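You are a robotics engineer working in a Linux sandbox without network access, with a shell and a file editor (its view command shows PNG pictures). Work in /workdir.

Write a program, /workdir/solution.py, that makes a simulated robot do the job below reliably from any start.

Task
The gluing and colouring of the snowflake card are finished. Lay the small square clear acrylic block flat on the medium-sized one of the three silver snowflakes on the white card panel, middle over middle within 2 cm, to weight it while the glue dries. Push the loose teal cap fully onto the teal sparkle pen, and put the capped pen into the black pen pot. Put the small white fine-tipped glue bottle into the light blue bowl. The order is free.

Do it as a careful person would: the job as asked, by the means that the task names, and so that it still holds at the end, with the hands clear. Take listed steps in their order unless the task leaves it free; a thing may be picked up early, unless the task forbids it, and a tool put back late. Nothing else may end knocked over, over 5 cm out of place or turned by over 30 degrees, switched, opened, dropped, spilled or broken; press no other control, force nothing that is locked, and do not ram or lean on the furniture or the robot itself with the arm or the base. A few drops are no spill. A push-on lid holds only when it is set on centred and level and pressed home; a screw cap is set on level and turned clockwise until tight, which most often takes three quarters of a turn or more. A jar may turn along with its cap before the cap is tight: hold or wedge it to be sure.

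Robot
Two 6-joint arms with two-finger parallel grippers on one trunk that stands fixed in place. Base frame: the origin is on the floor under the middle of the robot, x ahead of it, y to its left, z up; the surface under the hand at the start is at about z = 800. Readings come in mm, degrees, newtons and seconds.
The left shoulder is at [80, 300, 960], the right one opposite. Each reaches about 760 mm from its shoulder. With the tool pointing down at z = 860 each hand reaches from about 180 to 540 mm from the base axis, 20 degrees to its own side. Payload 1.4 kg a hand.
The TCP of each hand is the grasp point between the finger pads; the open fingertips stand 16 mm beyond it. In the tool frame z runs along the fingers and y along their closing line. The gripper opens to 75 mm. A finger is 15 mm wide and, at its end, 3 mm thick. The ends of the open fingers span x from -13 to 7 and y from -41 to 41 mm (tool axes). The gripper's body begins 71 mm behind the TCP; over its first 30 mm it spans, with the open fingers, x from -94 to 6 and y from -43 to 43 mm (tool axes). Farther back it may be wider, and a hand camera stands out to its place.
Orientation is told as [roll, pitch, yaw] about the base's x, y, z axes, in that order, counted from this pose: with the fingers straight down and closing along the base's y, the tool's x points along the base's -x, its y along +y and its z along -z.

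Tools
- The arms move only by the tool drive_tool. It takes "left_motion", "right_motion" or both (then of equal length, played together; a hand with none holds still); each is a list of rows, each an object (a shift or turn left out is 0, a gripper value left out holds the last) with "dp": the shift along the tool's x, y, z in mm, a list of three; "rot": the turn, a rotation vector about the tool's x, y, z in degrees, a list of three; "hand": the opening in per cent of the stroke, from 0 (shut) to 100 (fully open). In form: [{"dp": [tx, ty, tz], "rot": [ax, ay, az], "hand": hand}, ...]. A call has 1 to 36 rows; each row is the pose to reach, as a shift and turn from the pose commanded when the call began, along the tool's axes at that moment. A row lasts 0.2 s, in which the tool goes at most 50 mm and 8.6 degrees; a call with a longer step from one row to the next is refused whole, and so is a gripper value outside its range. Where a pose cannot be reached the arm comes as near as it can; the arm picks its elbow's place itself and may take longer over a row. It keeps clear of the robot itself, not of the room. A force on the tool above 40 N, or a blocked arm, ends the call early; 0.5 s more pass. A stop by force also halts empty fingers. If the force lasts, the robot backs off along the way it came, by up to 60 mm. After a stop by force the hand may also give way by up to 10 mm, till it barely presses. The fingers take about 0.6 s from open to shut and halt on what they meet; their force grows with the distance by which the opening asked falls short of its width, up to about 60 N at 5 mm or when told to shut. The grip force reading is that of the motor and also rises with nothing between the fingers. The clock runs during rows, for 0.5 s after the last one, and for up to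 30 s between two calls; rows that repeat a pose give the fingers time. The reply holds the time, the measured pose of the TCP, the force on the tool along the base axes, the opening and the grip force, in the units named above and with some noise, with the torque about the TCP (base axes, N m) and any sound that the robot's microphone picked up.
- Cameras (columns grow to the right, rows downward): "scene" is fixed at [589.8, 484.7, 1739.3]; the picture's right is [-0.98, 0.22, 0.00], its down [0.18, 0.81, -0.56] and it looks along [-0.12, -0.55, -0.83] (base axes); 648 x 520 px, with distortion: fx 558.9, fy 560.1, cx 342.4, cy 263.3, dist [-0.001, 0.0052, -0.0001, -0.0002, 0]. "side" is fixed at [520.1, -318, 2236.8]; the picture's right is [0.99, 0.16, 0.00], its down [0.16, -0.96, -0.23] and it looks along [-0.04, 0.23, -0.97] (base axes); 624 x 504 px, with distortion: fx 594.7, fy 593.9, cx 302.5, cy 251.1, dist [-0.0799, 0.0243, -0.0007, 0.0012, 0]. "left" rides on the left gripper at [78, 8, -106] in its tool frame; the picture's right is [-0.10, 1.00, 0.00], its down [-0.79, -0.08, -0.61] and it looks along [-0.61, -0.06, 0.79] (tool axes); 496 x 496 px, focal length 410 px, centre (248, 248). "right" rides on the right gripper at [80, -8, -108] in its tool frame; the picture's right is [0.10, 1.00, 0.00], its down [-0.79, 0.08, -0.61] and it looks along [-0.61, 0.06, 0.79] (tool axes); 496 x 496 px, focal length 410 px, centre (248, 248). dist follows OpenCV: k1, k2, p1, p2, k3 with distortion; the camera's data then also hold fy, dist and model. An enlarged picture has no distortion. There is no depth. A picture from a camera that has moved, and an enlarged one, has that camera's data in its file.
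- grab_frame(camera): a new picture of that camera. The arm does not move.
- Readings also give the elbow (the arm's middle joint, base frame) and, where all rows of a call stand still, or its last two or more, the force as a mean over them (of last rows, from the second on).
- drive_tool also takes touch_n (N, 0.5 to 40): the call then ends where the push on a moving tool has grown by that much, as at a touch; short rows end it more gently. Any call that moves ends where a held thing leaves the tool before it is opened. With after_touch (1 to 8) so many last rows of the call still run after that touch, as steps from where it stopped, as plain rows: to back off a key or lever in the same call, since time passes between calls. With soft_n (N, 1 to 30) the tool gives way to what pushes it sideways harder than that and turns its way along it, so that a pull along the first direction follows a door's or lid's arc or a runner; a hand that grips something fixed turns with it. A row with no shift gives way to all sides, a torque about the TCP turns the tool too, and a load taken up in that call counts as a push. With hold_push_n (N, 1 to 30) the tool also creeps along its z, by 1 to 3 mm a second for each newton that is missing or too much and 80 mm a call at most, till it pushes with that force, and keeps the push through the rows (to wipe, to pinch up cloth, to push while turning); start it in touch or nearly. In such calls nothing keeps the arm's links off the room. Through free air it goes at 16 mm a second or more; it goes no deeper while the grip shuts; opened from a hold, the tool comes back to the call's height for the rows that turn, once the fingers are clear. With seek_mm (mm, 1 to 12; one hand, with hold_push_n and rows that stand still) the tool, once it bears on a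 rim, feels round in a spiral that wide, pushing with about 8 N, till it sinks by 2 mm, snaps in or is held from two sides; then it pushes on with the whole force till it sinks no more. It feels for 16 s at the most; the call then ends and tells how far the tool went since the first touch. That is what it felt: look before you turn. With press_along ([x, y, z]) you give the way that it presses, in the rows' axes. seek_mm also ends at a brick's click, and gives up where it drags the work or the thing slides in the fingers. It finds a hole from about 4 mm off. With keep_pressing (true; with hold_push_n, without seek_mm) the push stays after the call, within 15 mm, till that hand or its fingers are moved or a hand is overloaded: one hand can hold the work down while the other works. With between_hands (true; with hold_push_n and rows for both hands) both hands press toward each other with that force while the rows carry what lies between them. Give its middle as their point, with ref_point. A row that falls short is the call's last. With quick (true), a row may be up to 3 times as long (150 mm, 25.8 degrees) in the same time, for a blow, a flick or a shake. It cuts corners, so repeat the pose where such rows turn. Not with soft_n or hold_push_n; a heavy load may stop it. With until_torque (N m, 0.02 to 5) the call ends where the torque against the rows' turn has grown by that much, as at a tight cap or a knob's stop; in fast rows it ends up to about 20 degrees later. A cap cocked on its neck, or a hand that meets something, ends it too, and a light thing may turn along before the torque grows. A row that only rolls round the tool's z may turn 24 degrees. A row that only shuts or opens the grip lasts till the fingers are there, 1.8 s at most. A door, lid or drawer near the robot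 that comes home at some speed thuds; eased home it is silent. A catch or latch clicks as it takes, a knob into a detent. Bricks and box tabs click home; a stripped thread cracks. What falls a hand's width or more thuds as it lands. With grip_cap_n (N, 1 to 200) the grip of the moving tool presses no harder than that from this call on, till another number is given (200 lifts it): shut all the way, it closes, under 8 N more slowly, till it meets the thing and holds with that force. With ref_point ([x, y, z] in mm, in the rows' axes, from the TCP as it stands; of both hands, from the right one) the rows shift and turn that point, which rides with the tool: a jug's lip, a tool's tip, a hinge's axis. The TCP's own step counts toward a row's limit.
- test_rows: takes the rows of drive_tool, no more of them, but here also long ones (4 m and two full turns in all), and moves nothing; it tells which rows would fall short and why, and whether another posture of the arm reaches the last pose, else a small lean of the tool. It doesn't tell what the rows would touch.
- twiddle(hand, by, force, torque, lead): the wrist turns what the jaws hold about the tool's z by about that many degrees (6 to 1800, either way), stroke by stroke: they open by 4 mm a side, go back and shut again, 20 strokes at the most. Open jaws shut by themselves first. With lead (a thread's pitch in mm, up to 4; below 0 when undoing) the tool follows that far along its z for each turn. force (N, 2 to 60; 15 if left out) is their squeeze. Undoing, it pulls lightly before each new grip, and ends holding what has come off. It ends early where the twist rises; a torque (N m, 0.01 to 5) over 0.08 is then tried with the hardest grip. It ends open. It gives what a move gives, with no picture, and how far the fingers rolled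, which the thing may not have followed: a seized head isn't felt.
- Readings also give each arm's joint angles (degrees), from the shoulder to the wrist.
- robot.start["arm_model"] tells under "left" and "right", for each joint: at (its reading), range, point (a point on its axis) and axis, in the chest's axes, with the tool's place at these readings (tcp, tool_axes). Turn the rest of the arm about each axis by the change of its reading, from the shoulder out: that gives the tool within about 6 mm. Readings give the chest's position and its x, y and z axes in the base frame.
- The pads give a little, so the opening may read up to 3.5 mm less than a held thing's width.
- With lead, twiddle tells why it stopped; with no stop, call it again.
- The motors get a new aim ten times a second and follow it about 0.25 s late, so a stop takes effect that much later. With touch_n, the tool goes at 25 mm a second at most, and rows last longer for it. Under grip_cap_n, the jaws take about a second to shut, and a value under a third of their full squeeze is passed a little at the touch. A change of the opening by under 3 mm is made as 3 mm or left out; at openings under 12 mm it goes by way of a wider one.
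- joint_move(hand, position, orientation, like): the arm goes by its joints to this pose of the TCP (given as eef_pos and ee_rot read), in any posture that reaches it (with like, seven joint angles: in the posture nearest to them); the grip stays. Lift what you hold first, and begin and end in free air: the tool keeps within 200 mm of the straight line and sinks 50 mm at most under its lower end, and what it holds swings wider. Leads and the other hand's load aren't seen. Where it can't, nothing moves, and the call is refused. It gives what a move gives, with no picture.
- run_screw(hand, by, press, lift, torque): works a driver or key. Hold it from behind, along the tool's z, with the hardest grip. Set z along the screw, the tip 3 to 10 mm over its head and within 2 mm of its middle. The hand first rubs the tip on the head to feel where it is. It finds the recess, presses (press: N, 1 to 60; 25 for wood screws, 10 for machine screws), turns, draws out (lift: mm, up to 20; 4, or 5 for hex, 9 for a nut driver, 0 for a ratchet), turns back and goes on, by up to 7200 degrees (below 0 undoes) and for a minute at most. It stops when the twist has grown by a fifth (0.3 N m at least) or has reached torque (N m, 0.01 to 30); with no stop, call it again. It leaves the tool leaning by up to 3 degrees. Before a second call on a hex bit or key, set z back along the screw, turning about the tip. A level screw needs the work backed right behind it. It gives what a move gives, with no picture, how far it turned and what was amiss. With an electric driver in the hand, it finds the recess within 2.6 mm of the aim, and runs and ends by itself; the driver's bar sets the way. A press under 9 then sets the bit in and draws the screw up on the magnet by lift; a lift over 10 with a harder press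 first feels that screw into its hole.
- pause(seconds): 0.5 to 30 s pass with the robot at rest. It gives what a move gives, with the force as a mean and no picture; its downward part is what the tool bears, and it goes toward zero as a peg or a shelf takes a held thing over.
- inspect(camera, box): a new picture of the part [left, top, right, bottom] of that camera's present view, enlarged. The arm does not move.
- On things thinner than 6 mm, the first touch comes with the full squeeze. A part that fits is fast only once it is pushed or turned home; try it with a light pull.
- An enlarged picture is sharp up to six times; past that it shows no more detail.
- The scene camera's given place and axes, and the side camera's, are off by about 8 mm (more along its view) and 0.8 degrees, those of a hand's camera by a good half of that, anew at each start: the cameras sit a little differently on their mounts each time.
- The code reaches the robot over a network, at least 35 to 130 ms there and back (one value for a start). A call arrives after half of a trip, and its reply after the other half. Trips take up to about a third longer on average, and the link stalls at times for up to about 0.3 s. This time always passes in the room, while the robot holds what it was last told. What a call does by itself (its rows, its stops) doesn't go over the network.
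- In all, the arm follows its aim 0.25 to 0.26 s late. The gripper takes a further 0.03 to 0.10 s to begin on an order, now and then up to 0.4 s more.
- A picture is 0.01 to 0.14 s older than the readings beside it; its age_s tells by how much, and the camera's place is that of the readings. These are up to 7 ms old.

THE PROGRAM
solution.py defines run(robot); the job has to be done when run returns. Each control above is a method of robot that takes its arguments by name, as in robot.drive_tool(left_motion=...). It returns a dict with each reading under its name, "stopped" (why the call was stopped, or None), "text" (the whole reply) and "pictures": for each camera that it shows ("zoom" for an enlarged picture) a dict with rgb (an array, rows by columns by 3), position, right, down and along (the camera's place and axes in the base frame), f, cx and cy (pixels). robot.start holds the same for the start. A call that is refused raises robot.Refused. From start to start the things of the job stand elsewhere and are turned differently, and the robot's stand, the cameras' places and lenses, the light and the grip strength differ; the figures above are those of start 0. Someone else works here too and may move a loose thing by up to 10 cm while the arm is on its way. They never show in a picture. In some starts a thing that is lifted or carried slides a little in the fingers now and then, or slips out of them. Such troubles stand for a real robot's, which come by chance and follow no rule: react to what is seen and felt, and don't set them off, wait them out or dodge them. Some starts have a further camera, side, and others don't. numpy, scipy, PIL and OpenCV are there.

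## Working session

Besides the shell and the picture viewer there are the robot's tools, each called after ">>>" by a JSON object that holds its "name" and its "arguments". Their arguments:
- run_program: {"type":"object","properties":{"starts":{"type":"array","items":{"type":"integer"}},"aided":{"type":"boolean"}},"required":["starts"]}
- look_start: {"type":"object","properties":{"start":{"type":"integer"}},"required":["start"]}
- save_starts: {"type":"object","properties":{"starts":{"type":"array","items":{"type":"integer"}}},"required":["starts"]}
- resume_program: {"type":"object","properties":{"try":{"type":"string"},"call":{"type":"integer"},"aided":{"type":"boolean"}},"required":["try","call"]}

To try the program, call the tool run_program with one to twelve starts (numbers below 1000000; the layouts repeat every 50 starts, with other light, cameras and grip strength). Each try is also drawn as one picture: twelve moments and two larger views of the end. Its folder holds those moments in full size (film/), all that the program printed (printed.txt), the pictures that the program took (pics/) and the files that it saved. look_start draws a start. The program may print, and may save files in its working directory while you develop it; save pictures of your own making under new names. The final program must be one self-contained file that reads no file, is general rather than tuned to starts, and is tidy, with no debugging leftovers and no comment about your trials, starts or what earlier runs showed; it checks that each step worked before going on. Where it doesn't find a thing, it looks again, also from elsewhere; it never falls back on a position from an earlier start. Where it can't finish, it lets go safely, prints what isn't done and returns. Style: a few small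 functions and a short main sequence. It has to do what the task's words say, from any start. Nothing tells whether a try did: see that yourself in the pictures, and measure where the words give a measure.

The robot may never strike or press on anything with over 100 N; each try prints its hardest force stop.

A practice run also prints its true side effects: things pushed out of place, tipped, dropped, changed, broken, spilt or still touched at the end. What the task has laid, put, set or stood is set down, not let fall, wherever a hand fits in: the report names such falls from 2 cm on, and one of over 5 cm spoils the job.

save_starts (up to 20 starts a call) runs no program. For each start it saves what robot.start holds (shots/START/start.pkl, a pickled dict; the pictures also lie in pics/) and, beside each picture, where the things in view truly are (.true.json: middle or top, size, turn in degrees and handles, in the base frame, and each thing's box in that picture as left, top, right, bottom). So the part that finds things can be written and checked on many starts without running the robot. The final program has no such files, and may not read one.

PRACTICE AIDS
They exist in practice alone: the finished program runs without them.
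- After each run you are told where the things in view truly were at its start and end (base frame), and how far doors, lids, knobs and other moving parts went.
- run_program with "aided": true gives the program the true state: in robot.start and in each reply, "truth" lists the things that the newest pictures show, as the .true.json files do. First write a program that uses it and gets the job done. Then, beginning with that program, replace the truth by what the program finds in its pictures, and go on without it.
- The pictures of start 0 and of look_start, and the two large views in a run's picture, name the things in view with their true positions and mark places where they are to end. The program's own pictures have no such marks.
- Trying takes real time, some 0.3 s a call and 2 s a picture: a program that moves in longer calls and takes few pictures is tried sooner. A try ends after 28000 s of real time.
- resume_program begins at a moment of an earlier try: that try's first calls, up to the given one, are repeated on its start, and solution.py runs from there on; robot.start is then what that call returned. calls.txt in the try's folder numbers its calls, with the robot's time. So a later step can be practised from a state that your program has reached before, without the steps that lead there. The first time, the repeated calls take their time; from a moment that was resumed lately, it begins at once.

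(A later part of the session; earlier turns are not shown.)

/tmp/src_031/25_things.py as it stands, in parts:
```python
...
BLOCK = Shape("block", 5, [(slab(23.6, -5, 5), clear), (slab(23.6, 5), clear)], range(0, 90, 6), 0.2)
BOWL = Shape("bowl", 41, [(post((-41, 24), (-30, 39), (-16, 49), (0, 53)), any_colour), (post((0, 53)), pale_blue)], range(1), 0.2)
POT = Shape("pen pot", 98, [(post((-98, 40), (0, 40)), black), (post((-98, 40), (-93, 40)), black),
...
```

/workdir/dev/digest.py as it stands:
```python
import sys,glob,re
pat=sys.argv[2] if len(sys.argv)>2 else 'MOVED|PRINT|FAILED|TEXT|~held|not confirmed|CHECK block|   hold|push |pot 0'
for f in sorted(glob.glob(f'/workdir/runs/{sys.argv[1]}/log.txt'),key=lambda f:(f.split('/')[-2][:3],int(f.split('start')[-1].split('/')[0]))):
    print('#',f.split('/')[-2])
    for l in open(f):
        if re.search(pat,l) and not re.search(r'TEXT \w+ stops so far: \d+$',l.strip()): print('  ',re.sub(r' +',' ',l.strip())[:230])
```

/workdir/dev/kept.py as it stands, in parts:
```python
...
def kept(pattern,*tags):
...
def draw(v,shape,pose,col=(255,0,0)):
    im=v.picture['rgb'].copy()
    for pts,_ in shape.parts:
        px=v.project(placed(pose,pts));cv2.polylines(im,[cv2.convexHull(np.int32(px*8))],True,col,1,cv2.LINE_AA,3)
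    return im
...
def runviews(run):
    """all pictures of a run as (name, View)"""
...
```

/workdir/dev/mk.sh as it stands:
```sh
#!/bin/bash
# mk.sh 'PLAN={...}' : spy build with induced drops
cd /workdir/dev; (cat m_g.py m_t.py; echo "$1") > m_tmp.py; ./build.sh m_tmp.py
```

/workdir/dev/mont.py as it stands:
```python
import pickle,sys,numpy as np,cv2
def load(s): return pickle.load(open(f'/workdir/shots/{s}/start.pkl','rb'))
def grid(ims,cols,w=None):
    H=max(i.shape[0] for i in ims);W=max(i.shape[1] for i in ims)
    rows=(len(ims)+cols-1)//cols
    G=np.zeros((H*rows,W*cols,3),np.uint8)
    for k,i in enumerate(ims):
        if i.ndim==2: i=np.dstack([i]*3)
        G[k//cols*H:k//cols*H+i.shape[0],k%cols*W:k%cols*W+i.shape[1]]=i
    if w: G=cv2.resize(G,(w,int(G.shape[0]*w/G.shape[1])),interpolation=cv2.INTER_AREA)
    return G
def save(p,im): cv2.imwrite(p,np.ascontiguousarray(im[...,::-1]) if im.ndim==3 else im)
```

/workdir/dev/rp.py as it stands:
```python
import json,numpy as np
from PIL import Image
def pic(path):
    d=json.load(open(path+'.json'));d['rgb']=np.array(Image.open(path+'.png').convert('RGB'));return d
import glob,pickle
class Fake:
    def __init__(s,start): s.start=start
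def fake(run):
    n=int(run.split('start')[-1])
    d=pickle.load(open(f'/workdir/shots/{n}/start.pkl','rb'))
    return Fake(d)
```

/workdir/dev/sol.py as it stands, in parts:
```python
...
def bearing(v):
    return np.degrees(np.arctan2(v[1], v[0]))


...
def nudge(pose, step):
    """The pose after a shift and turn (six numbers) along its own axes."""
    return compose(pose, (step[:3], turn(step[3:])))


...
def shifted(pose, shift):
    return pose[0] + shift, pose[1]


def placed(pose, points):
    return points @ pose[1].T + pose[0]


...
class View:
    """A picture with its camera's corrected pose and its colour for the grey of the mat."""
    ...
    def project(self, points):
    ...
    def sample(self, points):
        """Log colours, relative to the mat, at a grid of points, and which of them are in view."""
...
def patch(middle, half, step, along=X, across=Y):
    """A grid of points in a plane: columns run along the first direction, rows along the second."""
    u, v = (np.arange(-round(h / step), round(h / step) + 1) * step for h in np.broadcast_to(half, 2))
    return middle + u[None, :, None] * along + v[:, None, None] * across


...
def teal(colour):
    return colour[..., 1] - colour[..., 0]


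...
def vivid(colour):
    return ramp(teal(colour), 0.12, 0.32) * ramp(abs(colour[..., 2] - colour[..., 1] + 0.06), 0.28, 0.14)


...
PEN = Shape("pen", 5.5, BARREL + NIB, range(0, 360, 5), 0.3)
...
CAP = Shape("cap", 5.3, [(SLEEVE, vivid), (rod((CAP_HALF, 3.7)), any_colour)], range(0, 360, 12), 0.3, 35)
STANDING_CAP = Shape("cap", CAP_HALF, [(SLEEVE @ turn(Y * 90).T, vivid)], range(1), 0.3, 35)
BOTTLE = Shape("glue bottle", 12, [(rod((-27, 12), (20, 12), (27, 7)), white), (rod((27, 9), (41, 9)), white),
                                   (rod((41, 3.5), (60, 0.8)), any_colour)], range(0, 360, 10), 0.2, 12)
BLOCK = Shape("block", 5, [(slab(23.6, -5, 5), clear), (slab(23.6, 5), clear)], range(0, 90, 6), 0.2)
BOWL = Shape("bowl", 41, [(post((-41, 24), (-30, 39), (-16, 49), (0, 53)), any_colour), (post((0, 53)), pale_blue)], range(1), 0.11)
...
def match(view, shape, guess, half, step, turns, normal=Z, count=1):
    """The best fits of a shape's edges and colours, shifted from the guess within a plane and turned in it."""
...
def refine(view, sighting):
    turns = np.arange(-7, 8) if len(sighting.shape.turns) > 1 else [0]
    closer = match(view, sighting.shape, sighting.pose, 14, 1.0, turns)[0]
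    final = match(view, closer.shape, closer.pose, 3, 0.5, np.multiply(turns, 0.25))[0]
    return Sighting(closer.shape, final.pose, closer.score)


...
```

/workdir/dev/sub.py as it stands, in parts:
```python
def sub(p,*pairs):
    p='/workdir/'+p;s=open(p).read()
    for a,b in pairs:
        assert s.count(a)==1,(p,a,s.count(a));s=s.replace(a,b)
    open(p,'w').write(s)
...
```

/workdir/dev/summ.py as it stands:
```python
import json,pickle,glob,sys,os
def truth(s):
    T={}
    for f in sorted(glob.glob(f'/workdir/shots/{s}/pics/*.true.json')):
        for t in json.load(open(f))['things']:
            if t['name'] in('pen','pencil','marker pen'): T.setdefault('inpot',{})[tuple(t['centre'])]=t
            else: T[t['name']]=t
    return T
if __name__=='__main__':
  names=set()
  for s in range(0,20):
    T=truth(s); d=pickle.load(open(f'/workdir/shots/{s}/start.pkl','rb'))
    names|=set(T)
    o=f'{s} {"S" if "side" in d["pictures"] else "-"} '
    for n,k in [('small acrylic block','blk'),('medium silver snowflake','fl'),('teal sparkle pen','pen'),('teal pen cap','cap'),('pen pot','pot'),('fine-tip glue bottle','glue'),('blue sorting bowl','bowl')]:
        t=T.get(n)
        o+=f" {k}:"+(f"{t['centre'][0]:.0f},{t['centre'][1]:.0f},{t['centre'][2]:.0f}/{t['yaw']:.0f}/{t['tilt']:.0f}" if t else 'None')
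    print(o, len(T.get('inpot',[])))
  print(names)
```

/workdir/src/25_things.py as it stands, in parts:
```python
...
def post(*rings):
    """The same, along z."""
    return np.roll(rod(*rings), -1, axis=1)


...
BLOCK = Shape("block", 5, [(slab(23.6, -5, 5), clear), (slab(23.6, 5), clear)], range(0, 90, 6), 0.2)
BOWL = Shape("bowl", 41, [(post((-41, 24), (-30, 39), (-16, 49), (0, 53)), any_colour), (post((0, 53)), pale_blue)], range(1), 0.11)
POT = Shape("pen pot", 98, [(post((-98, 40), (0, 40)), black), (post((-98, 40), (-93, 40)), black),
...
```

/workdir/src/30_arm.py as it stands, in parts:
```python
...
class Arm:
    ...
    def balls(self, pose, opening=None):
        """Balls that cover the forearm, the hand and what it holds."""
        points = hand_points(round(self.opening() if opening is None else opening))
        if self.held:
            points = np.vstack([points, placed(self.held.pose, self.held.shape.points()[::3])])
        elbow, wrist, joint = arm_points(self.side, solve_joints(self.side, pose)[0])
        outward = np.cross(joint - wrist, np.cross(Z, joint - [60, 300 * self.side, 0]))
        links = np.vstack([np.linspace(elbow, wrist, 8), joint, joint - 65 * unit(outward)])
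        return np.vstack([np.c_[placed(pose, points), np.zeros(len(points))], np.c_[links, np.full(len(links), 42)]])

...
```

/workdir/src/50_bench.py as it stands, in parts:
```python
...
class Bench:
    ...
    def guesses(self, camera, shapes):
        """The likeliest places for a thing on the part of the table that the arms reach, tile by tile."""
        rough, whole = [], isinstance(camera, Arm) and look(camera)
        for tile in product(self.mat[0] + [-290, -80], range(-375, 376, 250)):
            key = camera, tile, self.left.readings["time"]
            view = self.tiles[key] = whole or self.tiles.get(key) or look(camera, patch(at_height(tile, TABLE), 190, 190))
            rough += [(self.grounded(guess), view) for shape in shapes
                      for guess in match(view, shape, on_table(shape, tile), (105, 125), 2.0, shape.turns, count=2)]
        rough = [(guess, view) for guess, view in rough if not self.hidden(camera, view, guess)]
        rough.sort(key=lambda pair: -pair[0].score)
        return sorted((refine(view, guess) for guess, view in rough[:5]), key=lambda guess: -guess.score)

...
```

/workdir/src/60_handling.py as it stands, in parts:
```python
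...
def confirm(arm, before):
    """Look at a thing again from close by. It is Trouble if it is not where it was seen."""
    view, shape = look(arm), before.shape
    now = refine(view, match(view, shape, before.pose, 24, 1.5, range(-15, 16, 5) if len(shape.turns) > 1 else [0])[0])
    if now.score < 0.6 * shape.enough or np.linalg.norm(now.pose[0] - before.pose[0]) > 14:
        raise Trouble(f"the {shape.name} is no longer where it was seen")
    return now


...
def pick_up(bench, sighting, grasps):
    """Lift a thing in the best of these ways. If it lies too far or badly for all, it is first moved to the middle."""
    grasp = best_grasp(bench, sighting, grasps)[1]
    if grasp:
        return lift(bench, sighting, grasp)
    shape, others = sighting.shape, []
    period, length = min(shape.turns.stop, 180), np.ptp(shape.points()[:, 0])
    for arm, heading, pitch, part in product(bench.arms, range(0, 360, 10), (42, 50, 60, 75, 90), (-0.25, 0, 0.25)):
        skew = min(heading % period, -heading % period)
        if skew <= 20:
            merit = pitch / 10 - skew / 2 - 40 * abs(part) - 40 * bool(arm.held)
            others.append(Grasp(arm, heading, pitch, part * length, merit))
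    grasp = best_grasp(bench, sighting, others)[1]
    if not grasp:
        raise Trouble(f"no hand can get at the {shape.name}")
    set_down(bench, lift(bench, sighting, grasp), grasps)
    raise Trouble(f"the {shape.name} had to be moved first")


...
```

>>> {"name": "run_program", "arguments": {"starts": [28,29,30,31,32,33], "aided": true}}

```text
start 28: the program ran to its end; ended at 558 s after 351 calls; force stops 0; side effects: none; picture: runs/033_start28/film.png
truly, at the start (base frame, mm): small acrylic block middle [544.0, 129.0, 805.0], turned -174.0 degrees; medium silver snowflake middle [727.0, 103.0, 804.0], turned -88.0 degrees; teal sparkle pen middle [495.0, 199.0, 806.0], turned -90.0 degrees; pen pot middle [442.0, 415.0, 849.0], turned 162.0 degrees; fine-tip glue bottle middle [575.0, -20.0, 812.0], turned -90.0 degrees; blue sorting bowl middle [485.0, -275.0, 821.0], turned 14.0 degrees; pencil middle [418.0, 393.0, 889.0], turned 43.0 degrees; pen middle [447.0, 387.0, 875.0], turned 98.0 degrees; marker pen middle [457.0, 408.0, 871.0], turned -92.0 degrees; pen middle [416.0, 425.0, 875.0], turned -16.0 degrees; pen middle [435.0, 443.0, 875.0], turned -78.0 degrees; pencil middle [465.0, 437.0, 889.0], turned -136.0 degrees; teal pen cap middle [560.0, 230.0, 820.0], turned -90.0 degrees; large acrylic block middle [655.0, 375.0, 806.0], turned -82.0 degrees; silver sparkle pen middle [664.0, -268.0, 806.0], turned 95.0 degrees; silver pen cap middle [669.0, -324.0, 806.0], turned 95.0 degrees
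truly, at the end (base frame, mm): small acrylic block middle [544.0, 129.0, 805.0], turned -174.0 degrees; medium silver snowflake middle [727.0, 103.0, 804.0], turned -88.0 degrees; teal sparkle pen middle [432.0, -16.0, 806.0], turned -20.0 degrees; pen pot middle [442.0, 415.0, 849.0], turned 162.0 degrees; fine-tip glue bottle middle [575.0, -20.0, 812.0], turned -90.0 degrees; blue sorting bowl middle [485.0, -275.0, 821.0], turned 14.0 degrees; pencil middle [418.0, 393.0, 889.0], turned 43.0 degrees; pen middle [416.0, 425.0, 875.0], turned -16.0 degrees; pen middle [447.0, 387.0, 875.0], turned 98.0 degrees; pen middle [435.0, 443.0, 875.0], turned -78.0 degrees; pencil middle [465.0, 437.0, 889.0], turned -136.0 degrees; marker pen middle [457.0, 408.0, 871.0], turned -92.0 degrees; teal pen cap middle [362.0, 87.0, 806.0], turned 116.0 degrees

start 29: the program ran to its end; ended at 461 s after 265 calls; force stops 0; side effects: none; picture: runs/033_start29/film.png
truly, at the start (base frame, mm): small acrylic block middle [521.0, -43.0, 805.0], turned -5.0 degrees; medium silver snowflake middle [727.0, 3.0, 804.0], turned -88.0 degrees; teal sparkle pen middle [495.0, 99.0, 806.0], turned -90.0 degrees; pen pot middle [446.0, 286.0, 849.0], turned 162.0 degrees; fine-tip glue bottle middle [575.0, -120.0, 812.0], turned -90.0 degrees; blue sorting bowl middle [443.0, -253.0, 821.0], turned -157.0 degrees; pen middle [420.0, 296.0, 875.0], turned -16.0 degrees; pencil middle [422.0, 265.0, 889.0], turned 43.0 degrees; pen middle [439.0, 314.0, 875.0], turned -78.0 degrees; pen middle [451.0, 258.0, 875.0], turned 98.0 degrees; marker pen middle [461.0, 279.0, 871.0], turned -92.0 degrees; pencil middle [470.0, 308.0, 889.0], turned -136.0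 degrees; silver sparkle pen middle [664.0, -368.0, 806.0], turned 95.0 degrees; glue nozzle middle [615.0, -120.0, 812.0], turned -90.0 degrees; silver pen cap middle [669.0, -424.0, 806.0], turned 95.0 degrees; teal pen cap middle [560.0, 130.0, 820.0], turned -90.0 degrees
truly, at the end (base frame, mm): small acrylic block middle [521.0, -43.0, 805.0], turned -5.0 degrees; medium silver snowflake middle [727.0, 3.0, 804.0], turned -88.0 degrees; teal sparkle pen middle [436.0, 67.0, 806.0], turned -40.0 degrees; pen pot middle [446.0, 286.0, 849.0], turned 162.0 degrees; fine-tip glue bottle middle [575.0, -120.0, 812.0], turned -90.0 degrees; blue sorting bowl middle [443.0, -253.0, 821.0], turned -157.0 degrees; pencil middle [422.0, 265.0, 889.0], turned 43.0 degrees; pen middle [420.0, 296.0, 875.0], turned -16.0 degrees; pen middle [439.0, 314.0, 875.0], turned -78.0 degrees; pencil middle [470.0, 308.0, 889.0], turned -136.0 degrees; pen middle [451.0, 258.0, 875.0], turned 98.0 degrees; marker pen middle [461.0, 279.0, 871.0], turned -92.0 degrees

start 30: the program ran to its end; ended at 525 s after 325 calls; force stops 0; side effects: none; picture: runs/033_start30/film.png
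truly, at the start (base frame, mm): small acrylic block middle [442.0, -58.0, 805.0], turned 5.0 degrees; medium silver snowflake middle [677.0, -47.0, 804.0], turned -88.0 degrees; teal sparkle pen middle [445.0, 49.0, 806.0], turned -90.0 degrees; pen pot middle [398.0, 298.0, 849.0], turned -87.0 degrees; fine-tip glue bottle middle [525.0, -170.0, 812.0], turned -90.0 degrees; blue sorting bowl middle [450.0, -348.0, 821.0], turned 49.0 degrees; pencil middle [427.0, 284.0, 889.0], turned 154.0 degrees; pen middle [422.0, 313.0, 875.0], turned -151.0 degrees; marker pen middle [399.0, 315.0, 871.0], turned 20.0 degrees; pen middle [399.0, 270.0, 875.0], turned 95.0 degrees; pen middle [375.0, 281.0, 875.0], turned 33.0 degrees; pencil middle [369.0, 312.0, 889.0], turned -25.0 degrees; large acrylic block middle [605.0, 225.0, 806.0], turned -82.0 degrees; white background card middle [620.0, 350.0, 800.0], turned -94.0 degrees; glue nozzle middle [565.0, -170.0, 812.0], turned -90.0 degrees; teal pen cap middle [510.0, 80.0, 820.0], turned -90.0 degrees
truly, at the end (base frame, mm): small acrylic block middle [442.0, -58.0, 805.0], turned 5.0 degrees; medium silver snowflake middle [677.0, -47.0, 804.0], turned -88.0 degrees; teal sparkle pen middle [386.0, 28.0, 806.0], turned -20.0 degrees; pen pot middle [398.0, 298.0, 849.0], turned -87.0 degrees; fine-tip glue bottle middle [525.0, -170.0, 812.0], turned -90.0 degrees; blue sorting bowl middle [450.0, -348.0, 821.0], turned 49.0 degrees; pencil middle [369.0, 312.0, 889.0], turned -25.0 degrees; pen middle [375.0, 281.0, 875.0], turned 33.0 degrees; pencil middle [427.0, 284.0, 889.0], turned 154.0 degrees; pen middle [399.0, 270.0, 875.0], turned 95.0 degrees; marker pen middle [399.0, 315.0, 871.0], turned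 20.0 degrees; pen middle [422.0, 313.0, 875.0], turned -151.0 degrees; glue nozzle middle [565.0, -170.0, 812.0], turned -90.0 degrees; silver sparkle pen middle [614.0, -418.0, 806.0], turned 95.0 degrees; large acrylic block middle [605.0, 225.0, 806.0], turned -82.0 degrees; white background card middle [620.0, 350.0, 800.0], turned -94.0 degrees

start 31: the program ran to its end; ended at 580 s after 308 calls; force stops 0; side effects: pen teal on the floor; picture: runs/033_start31/film.png
truly, at the start (base frame, mm): small acrylic block middle [400.0, 87.0, 805.0], turned -86.0 degrees; medium silver snowflake middle [677.0, 103.0, 804.0], turned -88.0 degrees; teal sparkle pen middle [445.0, 199.0, 806.0], turned -90.0 degrees; pen pot middle [443.0, 497.0, 849.0], turned -86.0 degrees; fine-tip glue bottle middle [525.0, -20.0, 812.0], turned -90.0 degrees; blue sorting bowl middle [468.0, -171.0, 821.0], turned -76.0 degrees; teal pen cap middle [510.0, 230.0, 820.0], turned -90.0 degrees; pen middle [444.0, 469.0, 875.0], turned 96.0 degrees; pen middle [420.0, 480.0, 875.0], turned 34.0 degrees; pencil middle [472.0, 483.0, 889.0], turned 155.0 degrees; pencil middle [414.0, 510.0, 889.0], turned -24.0 degrees; marker pen middle [444.0, 514.0, 871.0], turned 21.0 degrees; pen middle [467.0, 512.0, 875.0], turned -150.0 degrees; silver sparkle pen middle [614.0, -268.0, 806.0], turned 95.0 degrees; large acrylic block middle [605.0, 375.0, 806.0], turned -82.0 degrees; silver pen cap middle [619.0, -324.0, 806.0], turned 95.0 degrees
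truly, at the end (base frame, mm): small acrylic block middle [400.0, 87.0, 805.0], turned -86.0 degrees; medium silver snowflake middle [677.0, 103.0, 804.0], turned -88.0 degrees; teal sparkle pen middle [1141.0, -271.0, 6.0], turned 5.0 degrees; pen pot middle [443.0, 497.0, 849.0], turned -86.0 degrees; fine-tip glue bottle middle [525.0, -20.0, 812.0], turned -90.0 degrees; blue sorting bowl middle [468.0, -171.0, 821.0], turned -76.0 degrees; pen middle [420.0, 480.0, 875.0], turned 34.0 degrees; pencil middle [414.0, 510.0, 889.0], turned -24.0 degrees; pen middle [444.0, 469.0, 875.0], turned 96.0 degrees; pencil middle [472.0, 483.0, 889.0], turned 155.0 degrees; marker pen middle [444.0, 514.0, 871.0], turned 21.0 degrees; pen middle [467.0, 512.0, 875.0], turned -150.0 degrees; large acrylic block middle [605.0, 375.0, 806.0], turned -82.0 degrees; medium snowflake die middle [595.0, -425.0, 800.0], turned -90.0 degrees; silver pen cap middle [619.0, -324.0, 806.0], turned 95.0 degrees; teal pen cap middle [395.0, -10.0, 820.0], turned -93.0 degrees
truly, parts that move: die press crank turns from 0 (shut) to 1440 (open) degrees: 0 at the start, 0 to 0 on the way, 0 at the end

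start 32: the program ran to its end; ended at 197 s after 131 calls; force stops 0; side effects: none; picture: runs/033_start32/film.png
truly, at the start (base frame, mm): small acrylic block middle [468.0, -52.0, 805.0], turned 95.0 degrees; medium silver snowflake middle [727.0, 3.0, 804.0], turned -88.0 degrees; teal sparkle pen middle [495.0, 99.0, 806.0], turned -90.0 degrees; pen pot middle [508.0, 311.0, 849.0], turned -89.0 degrees; fine-tip glue bottle middle [575.0, -120.0, 812.0], turned -90.0 degrees; blue sorting bowl middle [473.0, -324.0, 821.0], turned 3.0 degrees; pencil middle [480.0, 326.0, 889.0], turned -27.0 degrees; pen middle [484.0, 295.0, 875.0], turned 31.0 degrees; pen middle [508.0, 283.0, 875.0], turned 93.0 degrees; marker pen middle [510.0, 328.0, 871.0], turned 18.0 degrees; pen middle [532.0, 325.0, 875.0], turned -153.0 degrees; pencil middle [536.0, 296.0, 889.0], turned 152.0 degrees; silver sparkle pen middle [664.0, -368.0, 806.0], turned 95.0 degrees; glue nozzle middle [615.0, -120.0, 812.0], turned -90.0 degrees; silver pen cap middle [669.0, -424.0, 806.0], turned 95.0 degrees; teal pen cap middle [560.0, 130.0, 820.0], turned -90.0 degrees
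truly, at the end (base frame, mm): small acrylic block middle [468.0, -52.0, 805.0], turned 95.0 degrees; medium silver snowflake middle [727.0, 3.0, 804.0], turned -88.0 degrees; teal sparkle pen middle [495.0, 99.0, 806.0], turned -90.0 degrees; pen pot middle [508.0, 311.0, 849.0], turned -89.0 degrees; fine-tip glue bottle middle [476.0, -320.0, 828.0], turned -92.0 degrees; blue sorting bowl middle [473.0, -324.0, 821.0], turned 3.0 degrees; pencil middle [480.0, 326.0, 889.0], turned -27.0 degrees; pen middle [484.0, 295.0, 875.0], turned 31.0 degrees; pen middle [508.0, 283.0, 875.0], turned 93.0 degrees; marker pen middle [510.0, 328.0, 871.0], turned 18.0 degrees; pencil middle [536.0, 296.0, 889.0], turned 152.0 degrees; pen middle [532.0, 325.0, 875.0], turned -153.0 degrees; glue nozzle middle [514.0, -321.0, 840.0], turned -92.0 degrees; teal pen cap middle [560.0, 130.0, 820.0], turned -90.0 degrees

start 33: the program ran to its end; ended at 274 s after 185 calls; force stops 0; side effects: none; picture: runs/033_start33/film.png
truly, at the start (base frame, mm): small acrylic block middle [584.0, -53.0, 805.0], turned -15.0 degrees; medium silver snowflake middle [727.0, 3.0, 804.0], turned -88.0 degrees; teal sparkle pen middle [495.0, 99.0, 806.0], turned -90.0 degrees; pen pot middle [520.0, 251.0, 849.0], turned 130.0 degrees; fine-tip glue bottle middle [575.0, -120.0, 812.0], turned -90.0 degrees; blue sorting bowl middle [541.0, -339.0, 821.0], turned 139.0 degrees; pencil middle [489.0, 245.0, 889.0], turned 11.0 degrees; pen middle [502.0, 273.0, 875.0], turned -48.0 degrees; pen middle [510.0, 225.0, 875.0], turned 66.0 degrees; pen middle [528.0, 278.0, 875.0], turned -110.0 degrees; marker pen middle [529.0, 237.0, 871.0], turned -123.0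 degrees; pencil middle [551.0, 257.0, 889.0], turned -168.0 degrees; silver sparkle pen middle [664.0, -368.0, 806.0], turned 95.0 degrees; glue nozzle middle [615.0, -120.0, 812.0], turned -90.0 degrees; teal pen cap middle [560.0, 130.0, 820.0], turned -90.0 degrees; silver pen cap middle [669.0, -424.0, 806.0], turned 95.0 degrees
truly, at the end (base frame, mm): small acrylic block middle [727.0, 2.0, 809.0], turned -24.0 degrees; medium silver snowflake middle [727.0, 3.0, 804.0], turned -88.0 degrees; teal sparkle pen middle [495.0, 99.0, 806.0], turned -90.0 degrees; pen pot middle [520.0, 251.0, 849.0], turned 130.0 degrees; fine-tip glue bottle middle [575.0, -120.0, 812.0], turned -90.0 degrees; blue sorting bowl middle [541.0, -339.0, 821.0], turned 139.0 degrees; pencil middle [489.0, 245.0, 889.0], turned 11.0 degrees; pen middle [502.0, 273.0, 875.0], turned -48.0 degrees; pen middle [528.0, 278.0, 875.0], turned -110.0 degrees; pen middle [510.0, 225.0, 875.0], turned 66.0 degrees; pencil middle [551.0, 257.0, 889.0], turned -168.0 degrees; marker pen middle [529.0, 237.0, 871.0], turned -123.0 degrees; teal pen cap middle [560.0, 130.0, 820.0], turned -90.0 degrees
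```

```bash
cd /workdir; python3 dev/digest.py '033_*' 'MOVED|PRINT|CRASH|TEXT|mouth|lift|== set|push|~held|inspect.*cap|best_grasp cap' | grep -v "joint 4 at its end" | cut -c1-150
```

```text
# 033_start28
   151s inspect scene cap@[560.7 230.5 820. ]/0:0.53 -> cap@[560.7 230.5 820. ]/0:0.56 cpu0.0
   183s lift pen@[495.2 199.5 805.5]/90:0.63 left h0 p80 a10 -> left cpu0.5
   220s inspect scene cap@[560.7 230.5 820. ]/0:0.56 -> cap@[560.7 230.5 820. ]/0:0.57 cpu0.0
   220s best_grasp cap@[560.7 230.5 820. ]/0:0.57 -> left h-30 p61 a0 cpu0.3
   237s lift cap@[560.7 230.5 820. ]/0:0.57 left h-30 p61 a0 -> left cpu0.2
   PRINT induced drop CAP [468.4 94.8 987.3]
   TEXT left heard: thud
   250s PRINT Setback: the left hand has lost the cap.
   278s PRINT Setback: the cap is not to be seen.
   307s PRINT Setback: the cap is not to be seen.
   == set_down 375s [-15. -30. 102. 67. 81. -15.] [-17. -26. 102. 68. 77. -12.]
   400s lift pen@[444.6 -17.2 805.5]/70:0.68 left h180 p70 a-20 -> left cpu0.4
   453s PRINT Setback: the cap is not to be seen.
   484s PRINT Setback: the cap is not to be seen.
   == set_down 548s [-15. -30. 103. 67. 82. -15.] [-18. -26. 103. 68. 76. -12.]
   558s PRINT Not done: the pen is not capped and in the pot.
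# 033_start29
   136s inspect scene cap@[557. 117.5 805.3]/-107:0.65 -> cap@[557. 117.5 805.3]/-107:0.68 cpu0.1
   136s inspect scene cap@[560.8 130. 820. ]/0:0.64 -> cap@[560.8 130. 820. ]/0:0.65 cpu0.0
   175s lift pen@[495.8 98.5 805.5]/90:0.63 left h180 p90 a-20 -> left cpu0.7
   214s inspect scene cap@[560.8 130. 820. ]/0:0.65 -> cap@[560.8 130. 820. ]/0:0.65 cpu0.0
   214s best_grasp cap@[560.8 130. 820. ]/0:0.65 -> left h-20 p61 a0 cpu0.3
   234s lift cap@[560.8 130. 820. ]/0:0.65 left h-20 p61 a0 -> left cpu0.6
   PRINT induced drop CAP [ 479.2 52.6 1039.9]
   TEXT left heard: thud
   246s PRINT Setback: the left hand has lost the cap.
   255s inspect scene cap@[680.5 -24.2 809.3]/-19:0.62 -> cap@[680.5 -24.2 809.3]/-19:0.62 cpu0.1
   255s best_grasp cap@[680.5 -24.2 809.3]/-19:0.62 -> cpu0.0
   255s best_grasp cap@[680.5 -24.2 809.3]/-19:0.62 -> cpu1.3
   255s PRINT Setback: no hand can get at the cap.
   261s inspect scene cap@[680.5 -24.2 809.3]/-19:0.62 -> cap@[680.5 -24.2 809.3]/-19:0.62 cpu0.1
   261s best_grasp cap@[680.5 -24.2 809.3]/-19:0.62 -> cpu0.0
   261s best_grasp cap@[680.5 -24.2 809.3]/-19:0.62 -> cpu1.2
   261s PRINT Setback: no hand can get at the cap.
   == set_down 322s [-15. -25. 102. 69. 80. -10.] [-13. -29. 103. 67. 82. -15.]
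   351s lift pen@[435.5 65.8 805.5]/50:0.64 left h0 p80 a10 -> left cpu0.4
   383s inspect scene cap@[680.5 -24.2 809.3]/-19:0.62 -> cap@[680.5 -24.2 809.3]/-19:0.63 cpu0.1
   383s best_grasp cap@[680.5 -24.2 809.3]/-19:0.63 -> cpu0.0
   383s best_grasp cap@[680.5 -24.2 809.3]/-19:0.63 -> cpu1.3
   383s PRINT Setback: no hand can get at the cap.
   387s inspect scene cap@[680.5 -24.2 809.3]/-19:0.63 -> cap@[680.5 -24.2 809.3]/-19:0.62 cpu0.1
   387s best_grasp cap@[680.5 -24.2 809.3]/-19:0.62 -> cpu0.0
   387s best_grasp cap@[680.5 -24.2 809.3]/-19:0.62 -> cpu1.2
   387s PRINT Setback: no hand can get at the cap.
   == set_down 451s [-15. -26. 102. 68. 80. -10.] [-14. -29. 104. 67. 82. -16.]
   461s PRINT Not done: the pen is not capped and in the pot.
# 033_start30
   131s inspect scene cap@[511.7 80. 820. ]/0:0.40 -> cap@[511.2 80. 820. ]/0:0.43 cpu0.0
   168s lift pen@[446.2 50. 805.5]/90:0.58 left h180 p80 a-30 -> left cpu0.5
   201s inspect scene cap@[511.2 80. 820. ]/0:0.43 -> cap@[511.2 80. 820. ]/0:0.44 cpu0.0
   201s best_grasp cap@[511.2 80. 820. ]/0:0.44 -> left h-90 p61 a0 cpu0.2
   222s lift cap@[511.2 80. 820. ]/0:0.44 left h-90 p61 a0 -> left cpu0.3
   PRINT induced drop CAP [ 428.8 92.7 1045.4]
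   TEXT left heard: thud, thud
   238s PRINT Setback: the left hand has lost the cap.
   246s inspect scene cap@[334.5 -7.6 805.3]/145:0.51 -> cap@[334.5 -7.6 805.3]/145:0.51 cpu0.1
   246s inspect scene cap@[662.5 69. 809.3]/150:0.49 -> cap@[662.5 69. 809.3]/150:0.49 cpu0.1
   246s inspect scene cap@[334.8 -7.5 805.3]/144:0.46 -> cap@[334.1 -7.6 805.3]/144:0.46 cpu0.1
   246s best_grasp cap@[334.5 -7.6 805.3]/145:0.51 -> left h180 p80 a0 cpu0.0
   255s PRINT Setback: the cap is no longer where it was seen.
   266s inspect scene cap@[662.5 69. 809.3]/150:0.49 -> cap@[662.5 69. 809.3]/150:0.45 cpu0.1
   266s best_grasp cap@[662.5 69. 809.3]/150:0.45 -> cpu0.0
   266s best_grasp cap@[662.5 69. 809.3]/150:0.45 -> left h180 p42 a0.0 cpu1.1
   282s PRINT Setback: the cap is no longer where it was seen.
   == set_down 352s [-14. -26. 102. 69. 81. -13.] [-15. -25. 102. 69. 81. -11.]
   381s lift pen@[392.4 26. 805.5]/72:0.50 left h180 p80 a-20 -> left cpu0.6
   415s inspect scene cap@[662.3 68.6 809.3]/153:0.50 -> cap@[662.5 69. 809.3]/150:0.48 cpu0.1
   415s inspect scene cap@[334.8 -7.2 805.3]/146:0.48 -> cap@[334.8 -7.1 805.3]/147:0.47 cpu0.1
   415s inspect scene cap@[335.1 -7. 805.3]/147:0.44 -> cap@[334.8 -7.5 805.3]/146:0.48 cpu0.1
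   415s best_grasp cap@[334.8 -7.5 805.3]/146:0.48 -> left h180 p80 a0 cpu0.0
   423s PRINT Setback: the cap is no longer where it was seen.
   435s inspect scene cap@[662.5 69. 809.3]/150:0.49 -> cap@[662.5 69. 809.3]/150:0.48 cpu0.1
   435s best_grasp cap@[662.5 69. 809.3]/150:0.48 -> cpu0.0
   435s best_grasp cap@[662.5 69. 809.3]/150:0.48 -> left h180 p42 a0.0 cpu1.2
   451s PRINT Setback: the cap is no longer where it was seen.
   == set_down 516s [-13. -26. 102. 69. 82. -13.] [-15. -25. 102. 68. 80. -11.]
   525s PRINT Not done: the pen is not capped and in the pot.
# 033_start31
   140s inspect scene cap@[510. 231. 820.]/0:0.41 -> cap@[510. 231. 820.]/0:0.50 cpu0.0
   177s lift pen@[444.5 200. 805.5]/90:0.62 left h180 p80 a-30 -> left cpu0.4
   211s inspect scene cap@[510. 231. 820.]/0:0.50 -> cap@[510. 231. 820.]/0:0.50 cpu0.0
   211s best_grasp cap@[510. 231. 820.]/0:0.50 -> left h-80 p61 a0 cpu0.2
   229s lift cap@[510. 231. 820.]/0:0.50 left h-80 p61 a0 -> left cpu0.2
   PRINT induced drop PEN [ 461.6 -216.6 1095.6]
   TEXT right heard: thud, thud
   TEXT right heard: thud, thud
   247s PRINT Setback: the right hand has lost the pen.
   283s inspect scene cap@[396. -5.2 805.3]/0:1.00 -> cap@[386.7 -16.6 805.3]/-140:0.49 cpu0.1
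   283s inspect scene cap@[396. -9.5 820. ]/0:0.51 -> cap@[395.5 -10. 820. ]/0:0.55 cpu0.0
   283s inspect scene cap@[396. -9.5 820. ]/0:0.51 -> cap@[395.5 -10. 820. ]/0:0.55 cpu0.0
   283s inspect scene cap@[385.9 -17.2 805.3]/-141:0.44 -> cap@[386.7 -16.6 805.3]/-140:0.52 cpu0.1
   == set_down 283s [-14. -25. 102. 69. 81. -11.] [-14. -25. 102. 68. 82. -10.]
   346s PRINT Setback: the pen is not to be seen.
   417s PRINT Setback: the pen is not to be seen.
   493s PRINT Setback: the pen is not to be seen.
   565s PRINT Setback: the pen is not to be seen.
   580s PRINT Not done: the pen is not capped and in the pot.
# 033_start32
   126s inspect side cap@[561.8 130.5 820. ]/0:0.19 -> cpu0.0
   153s inspect left cap@[561.3 132. 820. ]/0:0.48 -> cap@[560.8 132.5 820. ]/0:0.54 cpu0.0
   153s inspect left cap@[568.7 128.4 805.3]/-28:0.45 -> cap@[568.3 128.6 805.3]/-27:0.47 cpu0.1
   180s lift glue bottle@[ 573.3 -119.5 812. ]/0:0.34 right h0 p65 a0 -> right cpu0.4
   PRINT induced drop BOTTLE [ 475. -320.3 888.5]
   189s PRINT Setback: the right hand has lost the glue bottle.
   196s PRINT Done.
# 033_start33
   127s inspect scene cap@[562.6 129. 820. ]/0:0.57 -> cap@[562.6 129. 820. ]/0:0.57 cpu0.0
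   127s inspect scene cap@[556.5 158.5 805.3]/102:0.44 -> cap@[556.5 158.5 805.3]/101:0.54 cpu0.1
   TEXT left stopped in row 4 (left hand): the held thing left the tool; the commanded pose is now the measured one
   166s PRINT Setback: left hand: stopped in row 4 (left hand): the held thing left the tool; the commanded pose is now the measured one.
   ~MOVED small acrylic block [584. -53. 805.] -> [578. -50. 805.] yaw -15.0 tilt 0 between 155s and 180s
   PRINT induced drop BLOCK [582.2 -50.6 805. ]
   208s lift block@[580.8 -51.9 805. ]/74:0.37 left h270 p42 a-20 -> left cpu0.5
   ~held small acrylic block left off in tool by [13.8 0. 6.7] scene 208.4
   TEXT left stopped in row 9 (left hand): the held thing left the tool; the commanded pose is now the measured one
   212s PRINT Setback: left hand: stopped in row 9 (left hand): the held thing left the tool; the commanded pose is now the measured one.
   248s lift block@[649.6 7.3 809. ]/72:0.33 left h270 p46 a-20 -> left cpu0.4
   ~held small acrylic block left off in tool by [-2. 1.2 3.8] scene 248.5
   274s PRINT Done.
```

```bash
cd /workdir; grep -B4 -A3 "TEXT.*left the tool" runs/0[23]*/log.txt | cut -c1-220 | sed 's/runs\///' | head -70; grep -h "~held" runs/0{25,26,30,31}*/log.txt | head -20; cd dev; cat lastpics.py
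```

```text
024_start3/log.txt-   ~held teal sparkle pen off in tool by [ 3.8  3.7 -7.4] left
024_start3/log.txt-  confirm cap 0.62 [-1.5  1.5  0. ]
024_start3/log.txt-  grip left 12.0 33.1 [553.8 134.6 838.1] [-1.7, 1.9, 1.0]
024_start3/log.txt-222s pick_up cap@[562.  130.5 820. ]/0:0.62 -> left cpu0.6
024_start3/log.txt:  TEXT left heard: thud stopped in row 11 (left hand): the held thing left the tool; the commanded pose is now the measured one
024_start3/log.txt-226s PRINT Trying again: left hand: stopped in row 11 (left hand): the held thing left the tool; the commanded pose is now the measured one.
024_start3/log.txt-   ~held teal sparkle pen off in tool by [ 3.2  3.6 -8.2] scene
024_start3/log.txt-   ~MOVED teal pen cap [560. 130. 820.] -> [608. -15. 806.] yaw 87.0 tilt 90 between 211s and 232s
--
030_start14/log.txt-367s best_grasp block@[519.7  -6.1 805. ]/38:0.44 -> right h0 p42 a0 cpu0.3
030_start14/log.txt-  confirm block 0.43 [-1.6  7.   0. ]
030_start14/log.txt-  grip right 47.0 27.8 [512.   -4.4 816.7] [-2.5, -2.0, 2.8]
030_start14/log.txt-390s lift block@[519.7  -6.1 805. ]/38:0.44 right h0 p42 a0 -> right cpu0.3
030_start14/log.txt:  TEXT right stopped in row 10 (right hand): the held thing left the tool; the commanded pose is now the measured one
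030_start14/log.txt-393s PRINT Setback: right hand: stopped in row 10 (right hand): the held thing left the tool; the commanded pose is now the measured one.
030_start14/log.txt-   ~MOVED small acrylic block [517.   0. 805.] -> [661. -47. 809.] yaw -64.0 tilt 0 between 378s and 402s
030_start14/log.txt-   ~MOVED medium silver snowflake [677. -47. 804.] -> [681. -52. 804.] yaw -86.0 tilt 0 between 378s and 402s
--
033_start33/log.txt-127s inspect scene block@[586.6 -54.5 805. ]/75:0.39 -> block@[586.6 -54.4 805. ]/74:0.36 cpu0.1
033_start33/log.txt-127s best_grasp block@[586.6 -54.4 805. ]/74:0.36 -> left h270 p42 a-20 cpu0.2
033_start33/log.txt-  confirm block 0.52 [ 0.4 -0.6  0. ]
033_start33/log.txt-  grip left 46.9 30.8 [560.6 -48.4 817.3] [-2.5, 1.6, 1.5]
033_start33/log.txt:  TEXT left stopped in row 4 (left hand): the held thing left the tool; the commanded pose is now the measured one
033_start33/log.txt-166s PRINT Setback: left hand: stopped in row 4 (left hand): the held thing left the tool; the commanded pose is now the measured one.
033_start33/log.txt-   ~MOVED small acrylic block [584. -53. 805.] -> [578. -50. 805.] yaw -15.0 tilt 0 between 155s and 180s
033_start33/log.txt-  flake [0. 0. 0.] 0.15
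--
033_start33/log.txt-  grip left 46.9 30.5 [557.  -43.9 817. ] [-1.1, 1.5, 2.5]
033_start33/log.txt-208s lift block@[580.8 -51.9 805. ]/74:0.37 left h270 p42 a-20 -> left cpu0.5
033_start33/log.txt-   ~held small acrylic block left off in tool by [13.8  0.   6.7] scene 208.4
033_start33/log.txt-  flake [0. 0. 0.] 0.153
033_start33/log.txt:  TEXT left stopped in row 9 (left hand): the held thing left the tool; the commanded pose is now the measured one
033_start33/log.txt-212s PRINT Setback: left hand: stopped in row 9 (left hand): the held thing left the tool; the commanded pose is now the measured one.
033_start33/log.txt-  flake [0. 0. 0.] 0.149
033_start33/log.txt-223s inspect scene block@[649.3   4.8 809. ]/72:0.31 -> block@[649.6   7.3 809. ]/72:0.33 cpu0.1
   ~held teal pen cap left off in tool by [ 1.   2.9 -7. ] right 257.6
   ~held teal sparkle pen left off in tool by [ 1.9 -1.7 -6.7] scene 293.6
   ~held teal sparkle pen left off in tool by [ 4.6 -0.7 -5.7] scene 276.8
   ~held teal sparkle pen right off in tool by [ 807.8 -334.7  378.2] right 509.1
   ~held teal sparkle pen left off in tool by [-8.4 -1.  -2. ] left 180.9
   ~held teal sparkle pen left off in tool by [ 4.6  0.2 -2. ] scene 280.2
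   ~held teal sparkle pen left off in tool by [-3.3 -1.5 -0.9] scene 301.4
   ~held fine-tip glue bottle right off in tool by [-7.9  1.9  2.1] right 166.2
   ~held teal sparkle pen left off in tool by [ 4.8 -2.  -6.7] left 318.5
   ~held teal sparkle pen left off in tool by [-0.8 -2.3 -0.6] left 323.9
import sys,glob;sys.path.insert(0,'/workdir/dev')
from mont import *
from PIL import Image
n=int(sys.argv[1]);ims=[]
for r in sys.argv[2:]:
    fs=sorted(glob.glob(f'/workdir/runs/{r}/pics/*.png'),key=lambda f:int(f.split('/')[-1].split('_')[0]))[-n:]
    print([f.split('/')[-1] for f in fs]);ims+=[np.array(Image.open(f).convert('RGB')) for f in fs]
save('/workdir/v/last.png',grid(ims,min(4,len(ims)),1400))
```

```bash
cd /workdir/dev; cat > k29.py <<'E'
from kept import *
ims=[]
for run,tag,vs,T,name,pose in kept('033_start30','confirm!'):
    ims.append(draw(vs[0],CAP,pose));print(pose[0],T['teal pen cap'])
b,names,get=runviews('033_start30');print(names[-60:])
save('/workdir/v/a.png',grid(ims,4,1600))
E
timeout 100 python3 k29.py
```

```text
[334.5  -7.6 805.3] {'name': 'teal pen cap', 'centre': [661.0, 69.0, 809.0], 'size': [11.0, 11.0, 40.0], 'yaw': 60.0, 'tilt': 90, 'foot_top_z': [803.0, 815.0]}
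[662.5  69.  809.3] {'name': 'teal pen cap', 'centre': [661.0, 69.0, 809.0], 'size': [11.0, 11.0, 40.0], 'yaw': 60.0, 'tilt': 90, 'foot_top_z': [803.0, 815.0]}
[334.8  -7.5 805.3] {'name': 'teal pen cap', 'centre': [661.0, 69.0, 809.0], 'size': [11.0, 11.0, 40.0], 'yaw': 60.0, 'tilt': 90, 'foot_top_z': [803.0, 815.0]}
[662.5  69.  809.3] {'name': 'teal pen cap', 'centre': [661.0, 69.0, 809.0], 'size': [11.0, 11.0, 40.0], 'yaw': 60.0, 'tilt': 90, 'foot_top_z': [803.0, 815.0]}
['181_zoom', '182_zoom', '183_zoom', '184_zoom', '185_zoom', '186_zoom', '187_zoom', '188_zoom', '189_zoom', '196_left', '208_right', '209_left', '233_zoom', '234_zoom', '235_zoom', '236_zoom', '237_zoom', '238_zoom', '239_zoom', '240_zoom', '241_zoom', '242_zoom', '247_zoom', '251_left', '266_left', '267_right', '280_zoom', '281_zoom', '282_zoom', '283_zoom', '284_zoom', '285_zoom', '286_zoom', '287_zoom', '289_zoom', '290_zoom', '291_zoom', '294_left', '300_zoom', '301_zoom', '302_zoom', '303_zoom', '304_zoom', '305_zoom', '306_zoom', '307_zoom', '308_zoom', '316_left', '326_right', '327_left', '350_zoom', '351_zoom', '352_zoom', '353_zoom', '354_zoom', '355_zoom', '356_zoom', '357_zoom', '358_zoom', '359_zoom']
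```

View /workdir/v/a.png

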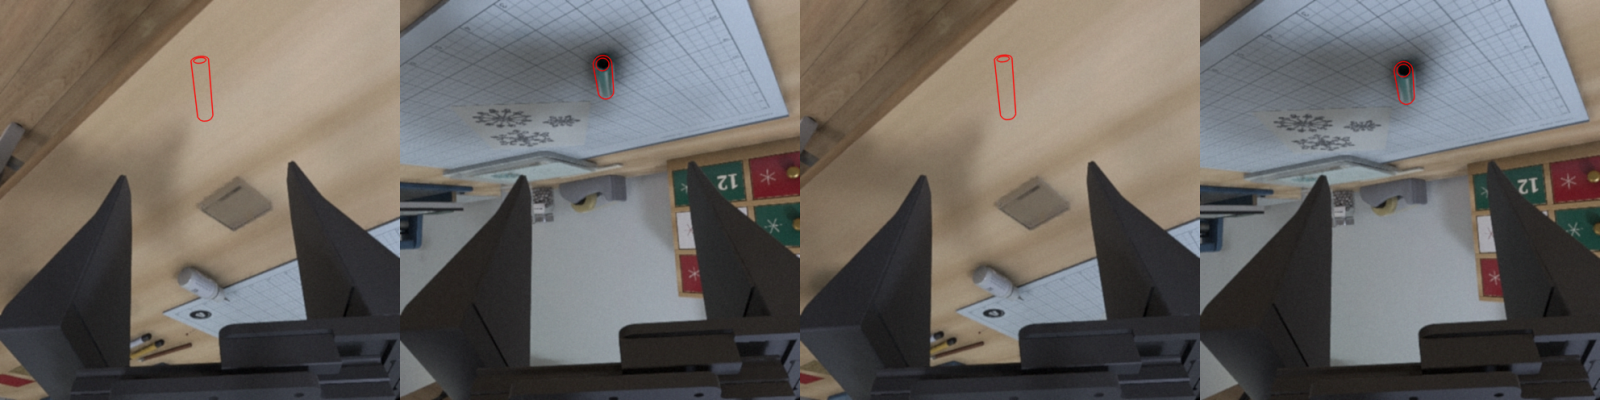

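```bash
cd /workdir/dev; cat > k29.py <<'E'
from kept import *
ims=[]
for run,tag,vs,T,name,pose in kept('033_start30','confirm!'):
    v=vs[0]
    if pose[0][0]<500: continue
    for flip in (0,180):
        p=nudge(pose,np.r_[0,0,0,Z*flip])
        n=refine(v,match(v,CAP,p,24,1.5,range(-15,16,5))[0]);print(round(n.score,2),n.pose[0]-pose[0],bearing(n.pose[1][:,0]))
    px=v.project(pose[0]).astype(int);c=lambda im:cv2.resize(im[px[1]-50:px[1]+50,px[0]-50:px[0]+50],None,fx=3,fy=3)
    ims+=[c(v.picture['rgb']),c(draw(v,CAP,n.pose))]
    col,_=v.sample(patch(pose[0],(15,4),2.,pose[1][:,0],pose[1][:,1]));print(np.round(teal(col).mean(),2),np.round((col[...,2]-col[...,1]).mean(),2),vivid(col).mean(),v.grey)
    full=View(v.picture,v.pose,v.grey);L=np.log((v.picture['rgb']+8.)/(v.grey+8));ims.append(c(np.uint8(255*np.dstack([vivid(L)]*3))))
b,names,get=runviews('033_start30')
v=get('189_zoom');ims.append(cv2.resize(v.picture['rgb'],(300,300)))
v=get('181_zoom');ims.append(cv2.resize(v.picture['rgb'],(300,300)))
save('/workdir/v/a.png',grid(ims,4))
E
timeout 100 python3 k29.py
```

```text
0.16 [-1.7  2.1  0. ] 150.5
0.18 [-3.   2.9  0. ] -29.750000000000025
0.23 -0.04 0.4946943 [160. 171. 182.]
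0.14 [-0.8  1.6  0. ] 150.25
0.15 [-2.1  2.4  0. ] -29.750000000000025
0.23 -0.04 0.4875477 [160. 171. 182.]
```

View /workdir/v/a.png

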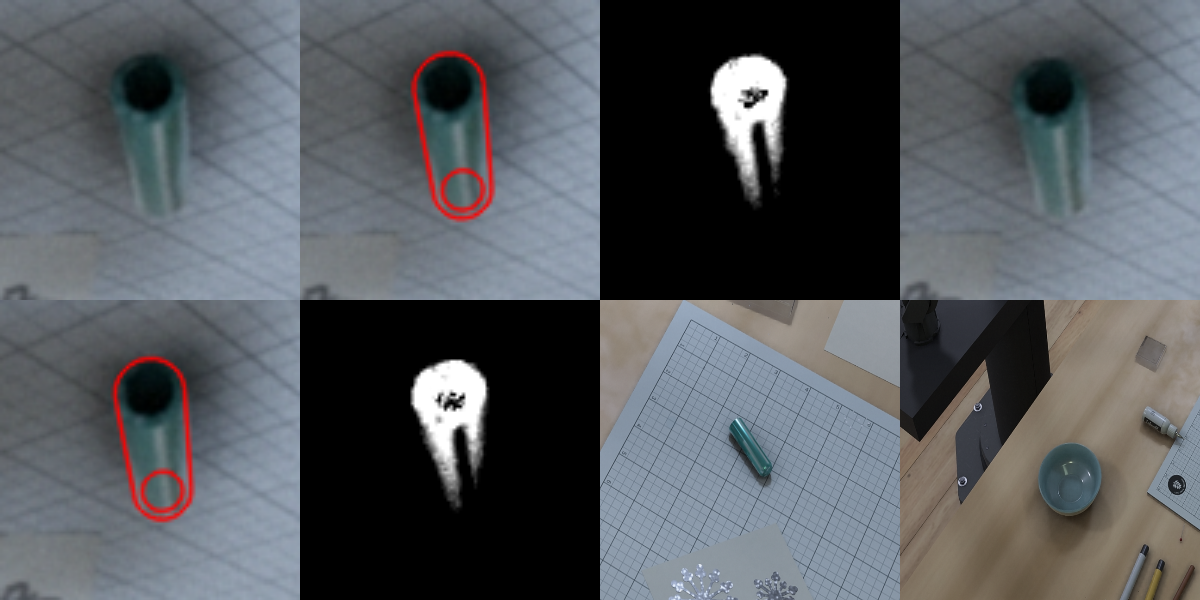

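```bash
cd /workdir/dev; cat > k30.py <<'E'
from kept import *
from collections import defaultdict
S=defaultdict(list);F=defaultdict(list)
for run,tag,vs,T,name,pose in kept('03*','confirm'):
    v=vs[0];sh={'pen':PEN,'cap':STANDING_CAP if pose[0][2]>815 else CAP,'block':BLOCK,'glue bottle':BOTTLE,'bowl':BOWL}[name]
    f=lambda p:refine(v,match(v,sh,p,24,1.5,range(-15,16,5) if len(sh.turns)>1 else [0])[0])
    S[name].append(round(float(f(pose).score),2))
    for d in (80*X,-80*X,80*Y,-80*Y):
        if name=='pen' and abs(d@pose[1][:,0])>40: continue
        q=shifted(pose,d);px=v.project(q[0])
        if (px>20).all() and (px<476).all():
            n=f(q)
            if np.linalg.norm(n.pose[0]-q[0])<14: F[name].append(round(float(n.score),2))
for k in S: print(k,sorted(S[k])[:12],'| false',sorted(F[k])[-8:],len(F[k]))
E
timeout 500 python3 k30.py
```

```text
glue bottle [0.36, 0.36, 0.37, 0.37, 0.38, 0.4, 0.4, 0.41, 0.41, 0.41, 0.43, 0.45] | false [0.0, 0.0, 0.0, 0.01, 0.01] 5
bowl [0.16, 0.21, 0.22, 0.26, 0.26, 0.32, 0.34, 0.37, 0.38, 0.4, 0.41, 0.41] | false [0.0, 0.01, 0.02] 3
pen [0.5, 0.53, 0.54, 0.55, 0.55, 0.55, 0.55, 0.56, 0.56, 0.56, 0.56, 0.56] | false [0.0, 0.0, 0.02] 3
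cap [0.52, 0.52, 0.54, 0.56, 0.56, 0.57, 0.61, 0.62, 0.63, 0.64, 0.65, 0.65] | false [0.0, -0.0, -0.0, 0.0, -0.0] 5
block [0.37, 0.4, 0.43, 0.43, 0.44, 0.45, 0.45, 0.47, 0.48, 0.49, 0.51, 0.51] | false [0.05, 0.05, 0.09, 0.16, 0.18, 0.21] 6
```

```bash
cd /workdir/dev; python3 - <<'E'
from sub import *
sub('src/25_things.py',("(post((0, 53)), pale_blue)], range(1), 0.11)","(post((0, 53)), pale_blue)], range(1), 0.2)"))
sub('src/60_handling.py',("if now.score < 0.6 * shape.enough or","if now.score < 0.07 or"),
("""    for arm, heading, pitch, part in product(bench.arms, range(0, 360, 10), (42, 50, 60, 75, 90), (-0.25, 0, 0.25)):
        skew = min(heading % period, -heading % period)
        if skew <= 20:
""","""    for arm, heading, pitch, part in product(bench.arms, range(0, 360, 10), (37, 42, 50, 60, 75, 90), (-0.35, -0.2, 0, 0.25)):
        skew = min(heading % period, -heading % period)
        if skew <= 30:
"""))
sub('src/50_bench.py',("""        for tile in product(self.mat[0] + [-290, -80], range(-375, 376, 250)):""","""        for tile in product(self.mat[0] + [-305, -85], self.mat[1] + [-390, -130, 130, 390]):"""),("(105, 125)","(115, 130)"))
sub('src/30_arm.py',("""            points = np.vstack([points, placed(self.held.pose, self.held.shape.points()[::3])])
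""","""            body = self.held.shape.points()
            spine = np.linspace(body.min(axis=0) * X, body.max(axis=0) * X, 12)
            points = np.vstack([points, placed(self.held.pose, np.vstack([body[::3], spine]))])
"""))
E
./mk.sh "PLAN={28:('c','CAP','left',2),29:('c','CAP','left',2),30:('c','CAP','left',2),34:('c','CAP','left',2),35:('c','CAPPED_PEN','left',2),36:('c','PEN','left',4)}"
```

```text
(no output)
```

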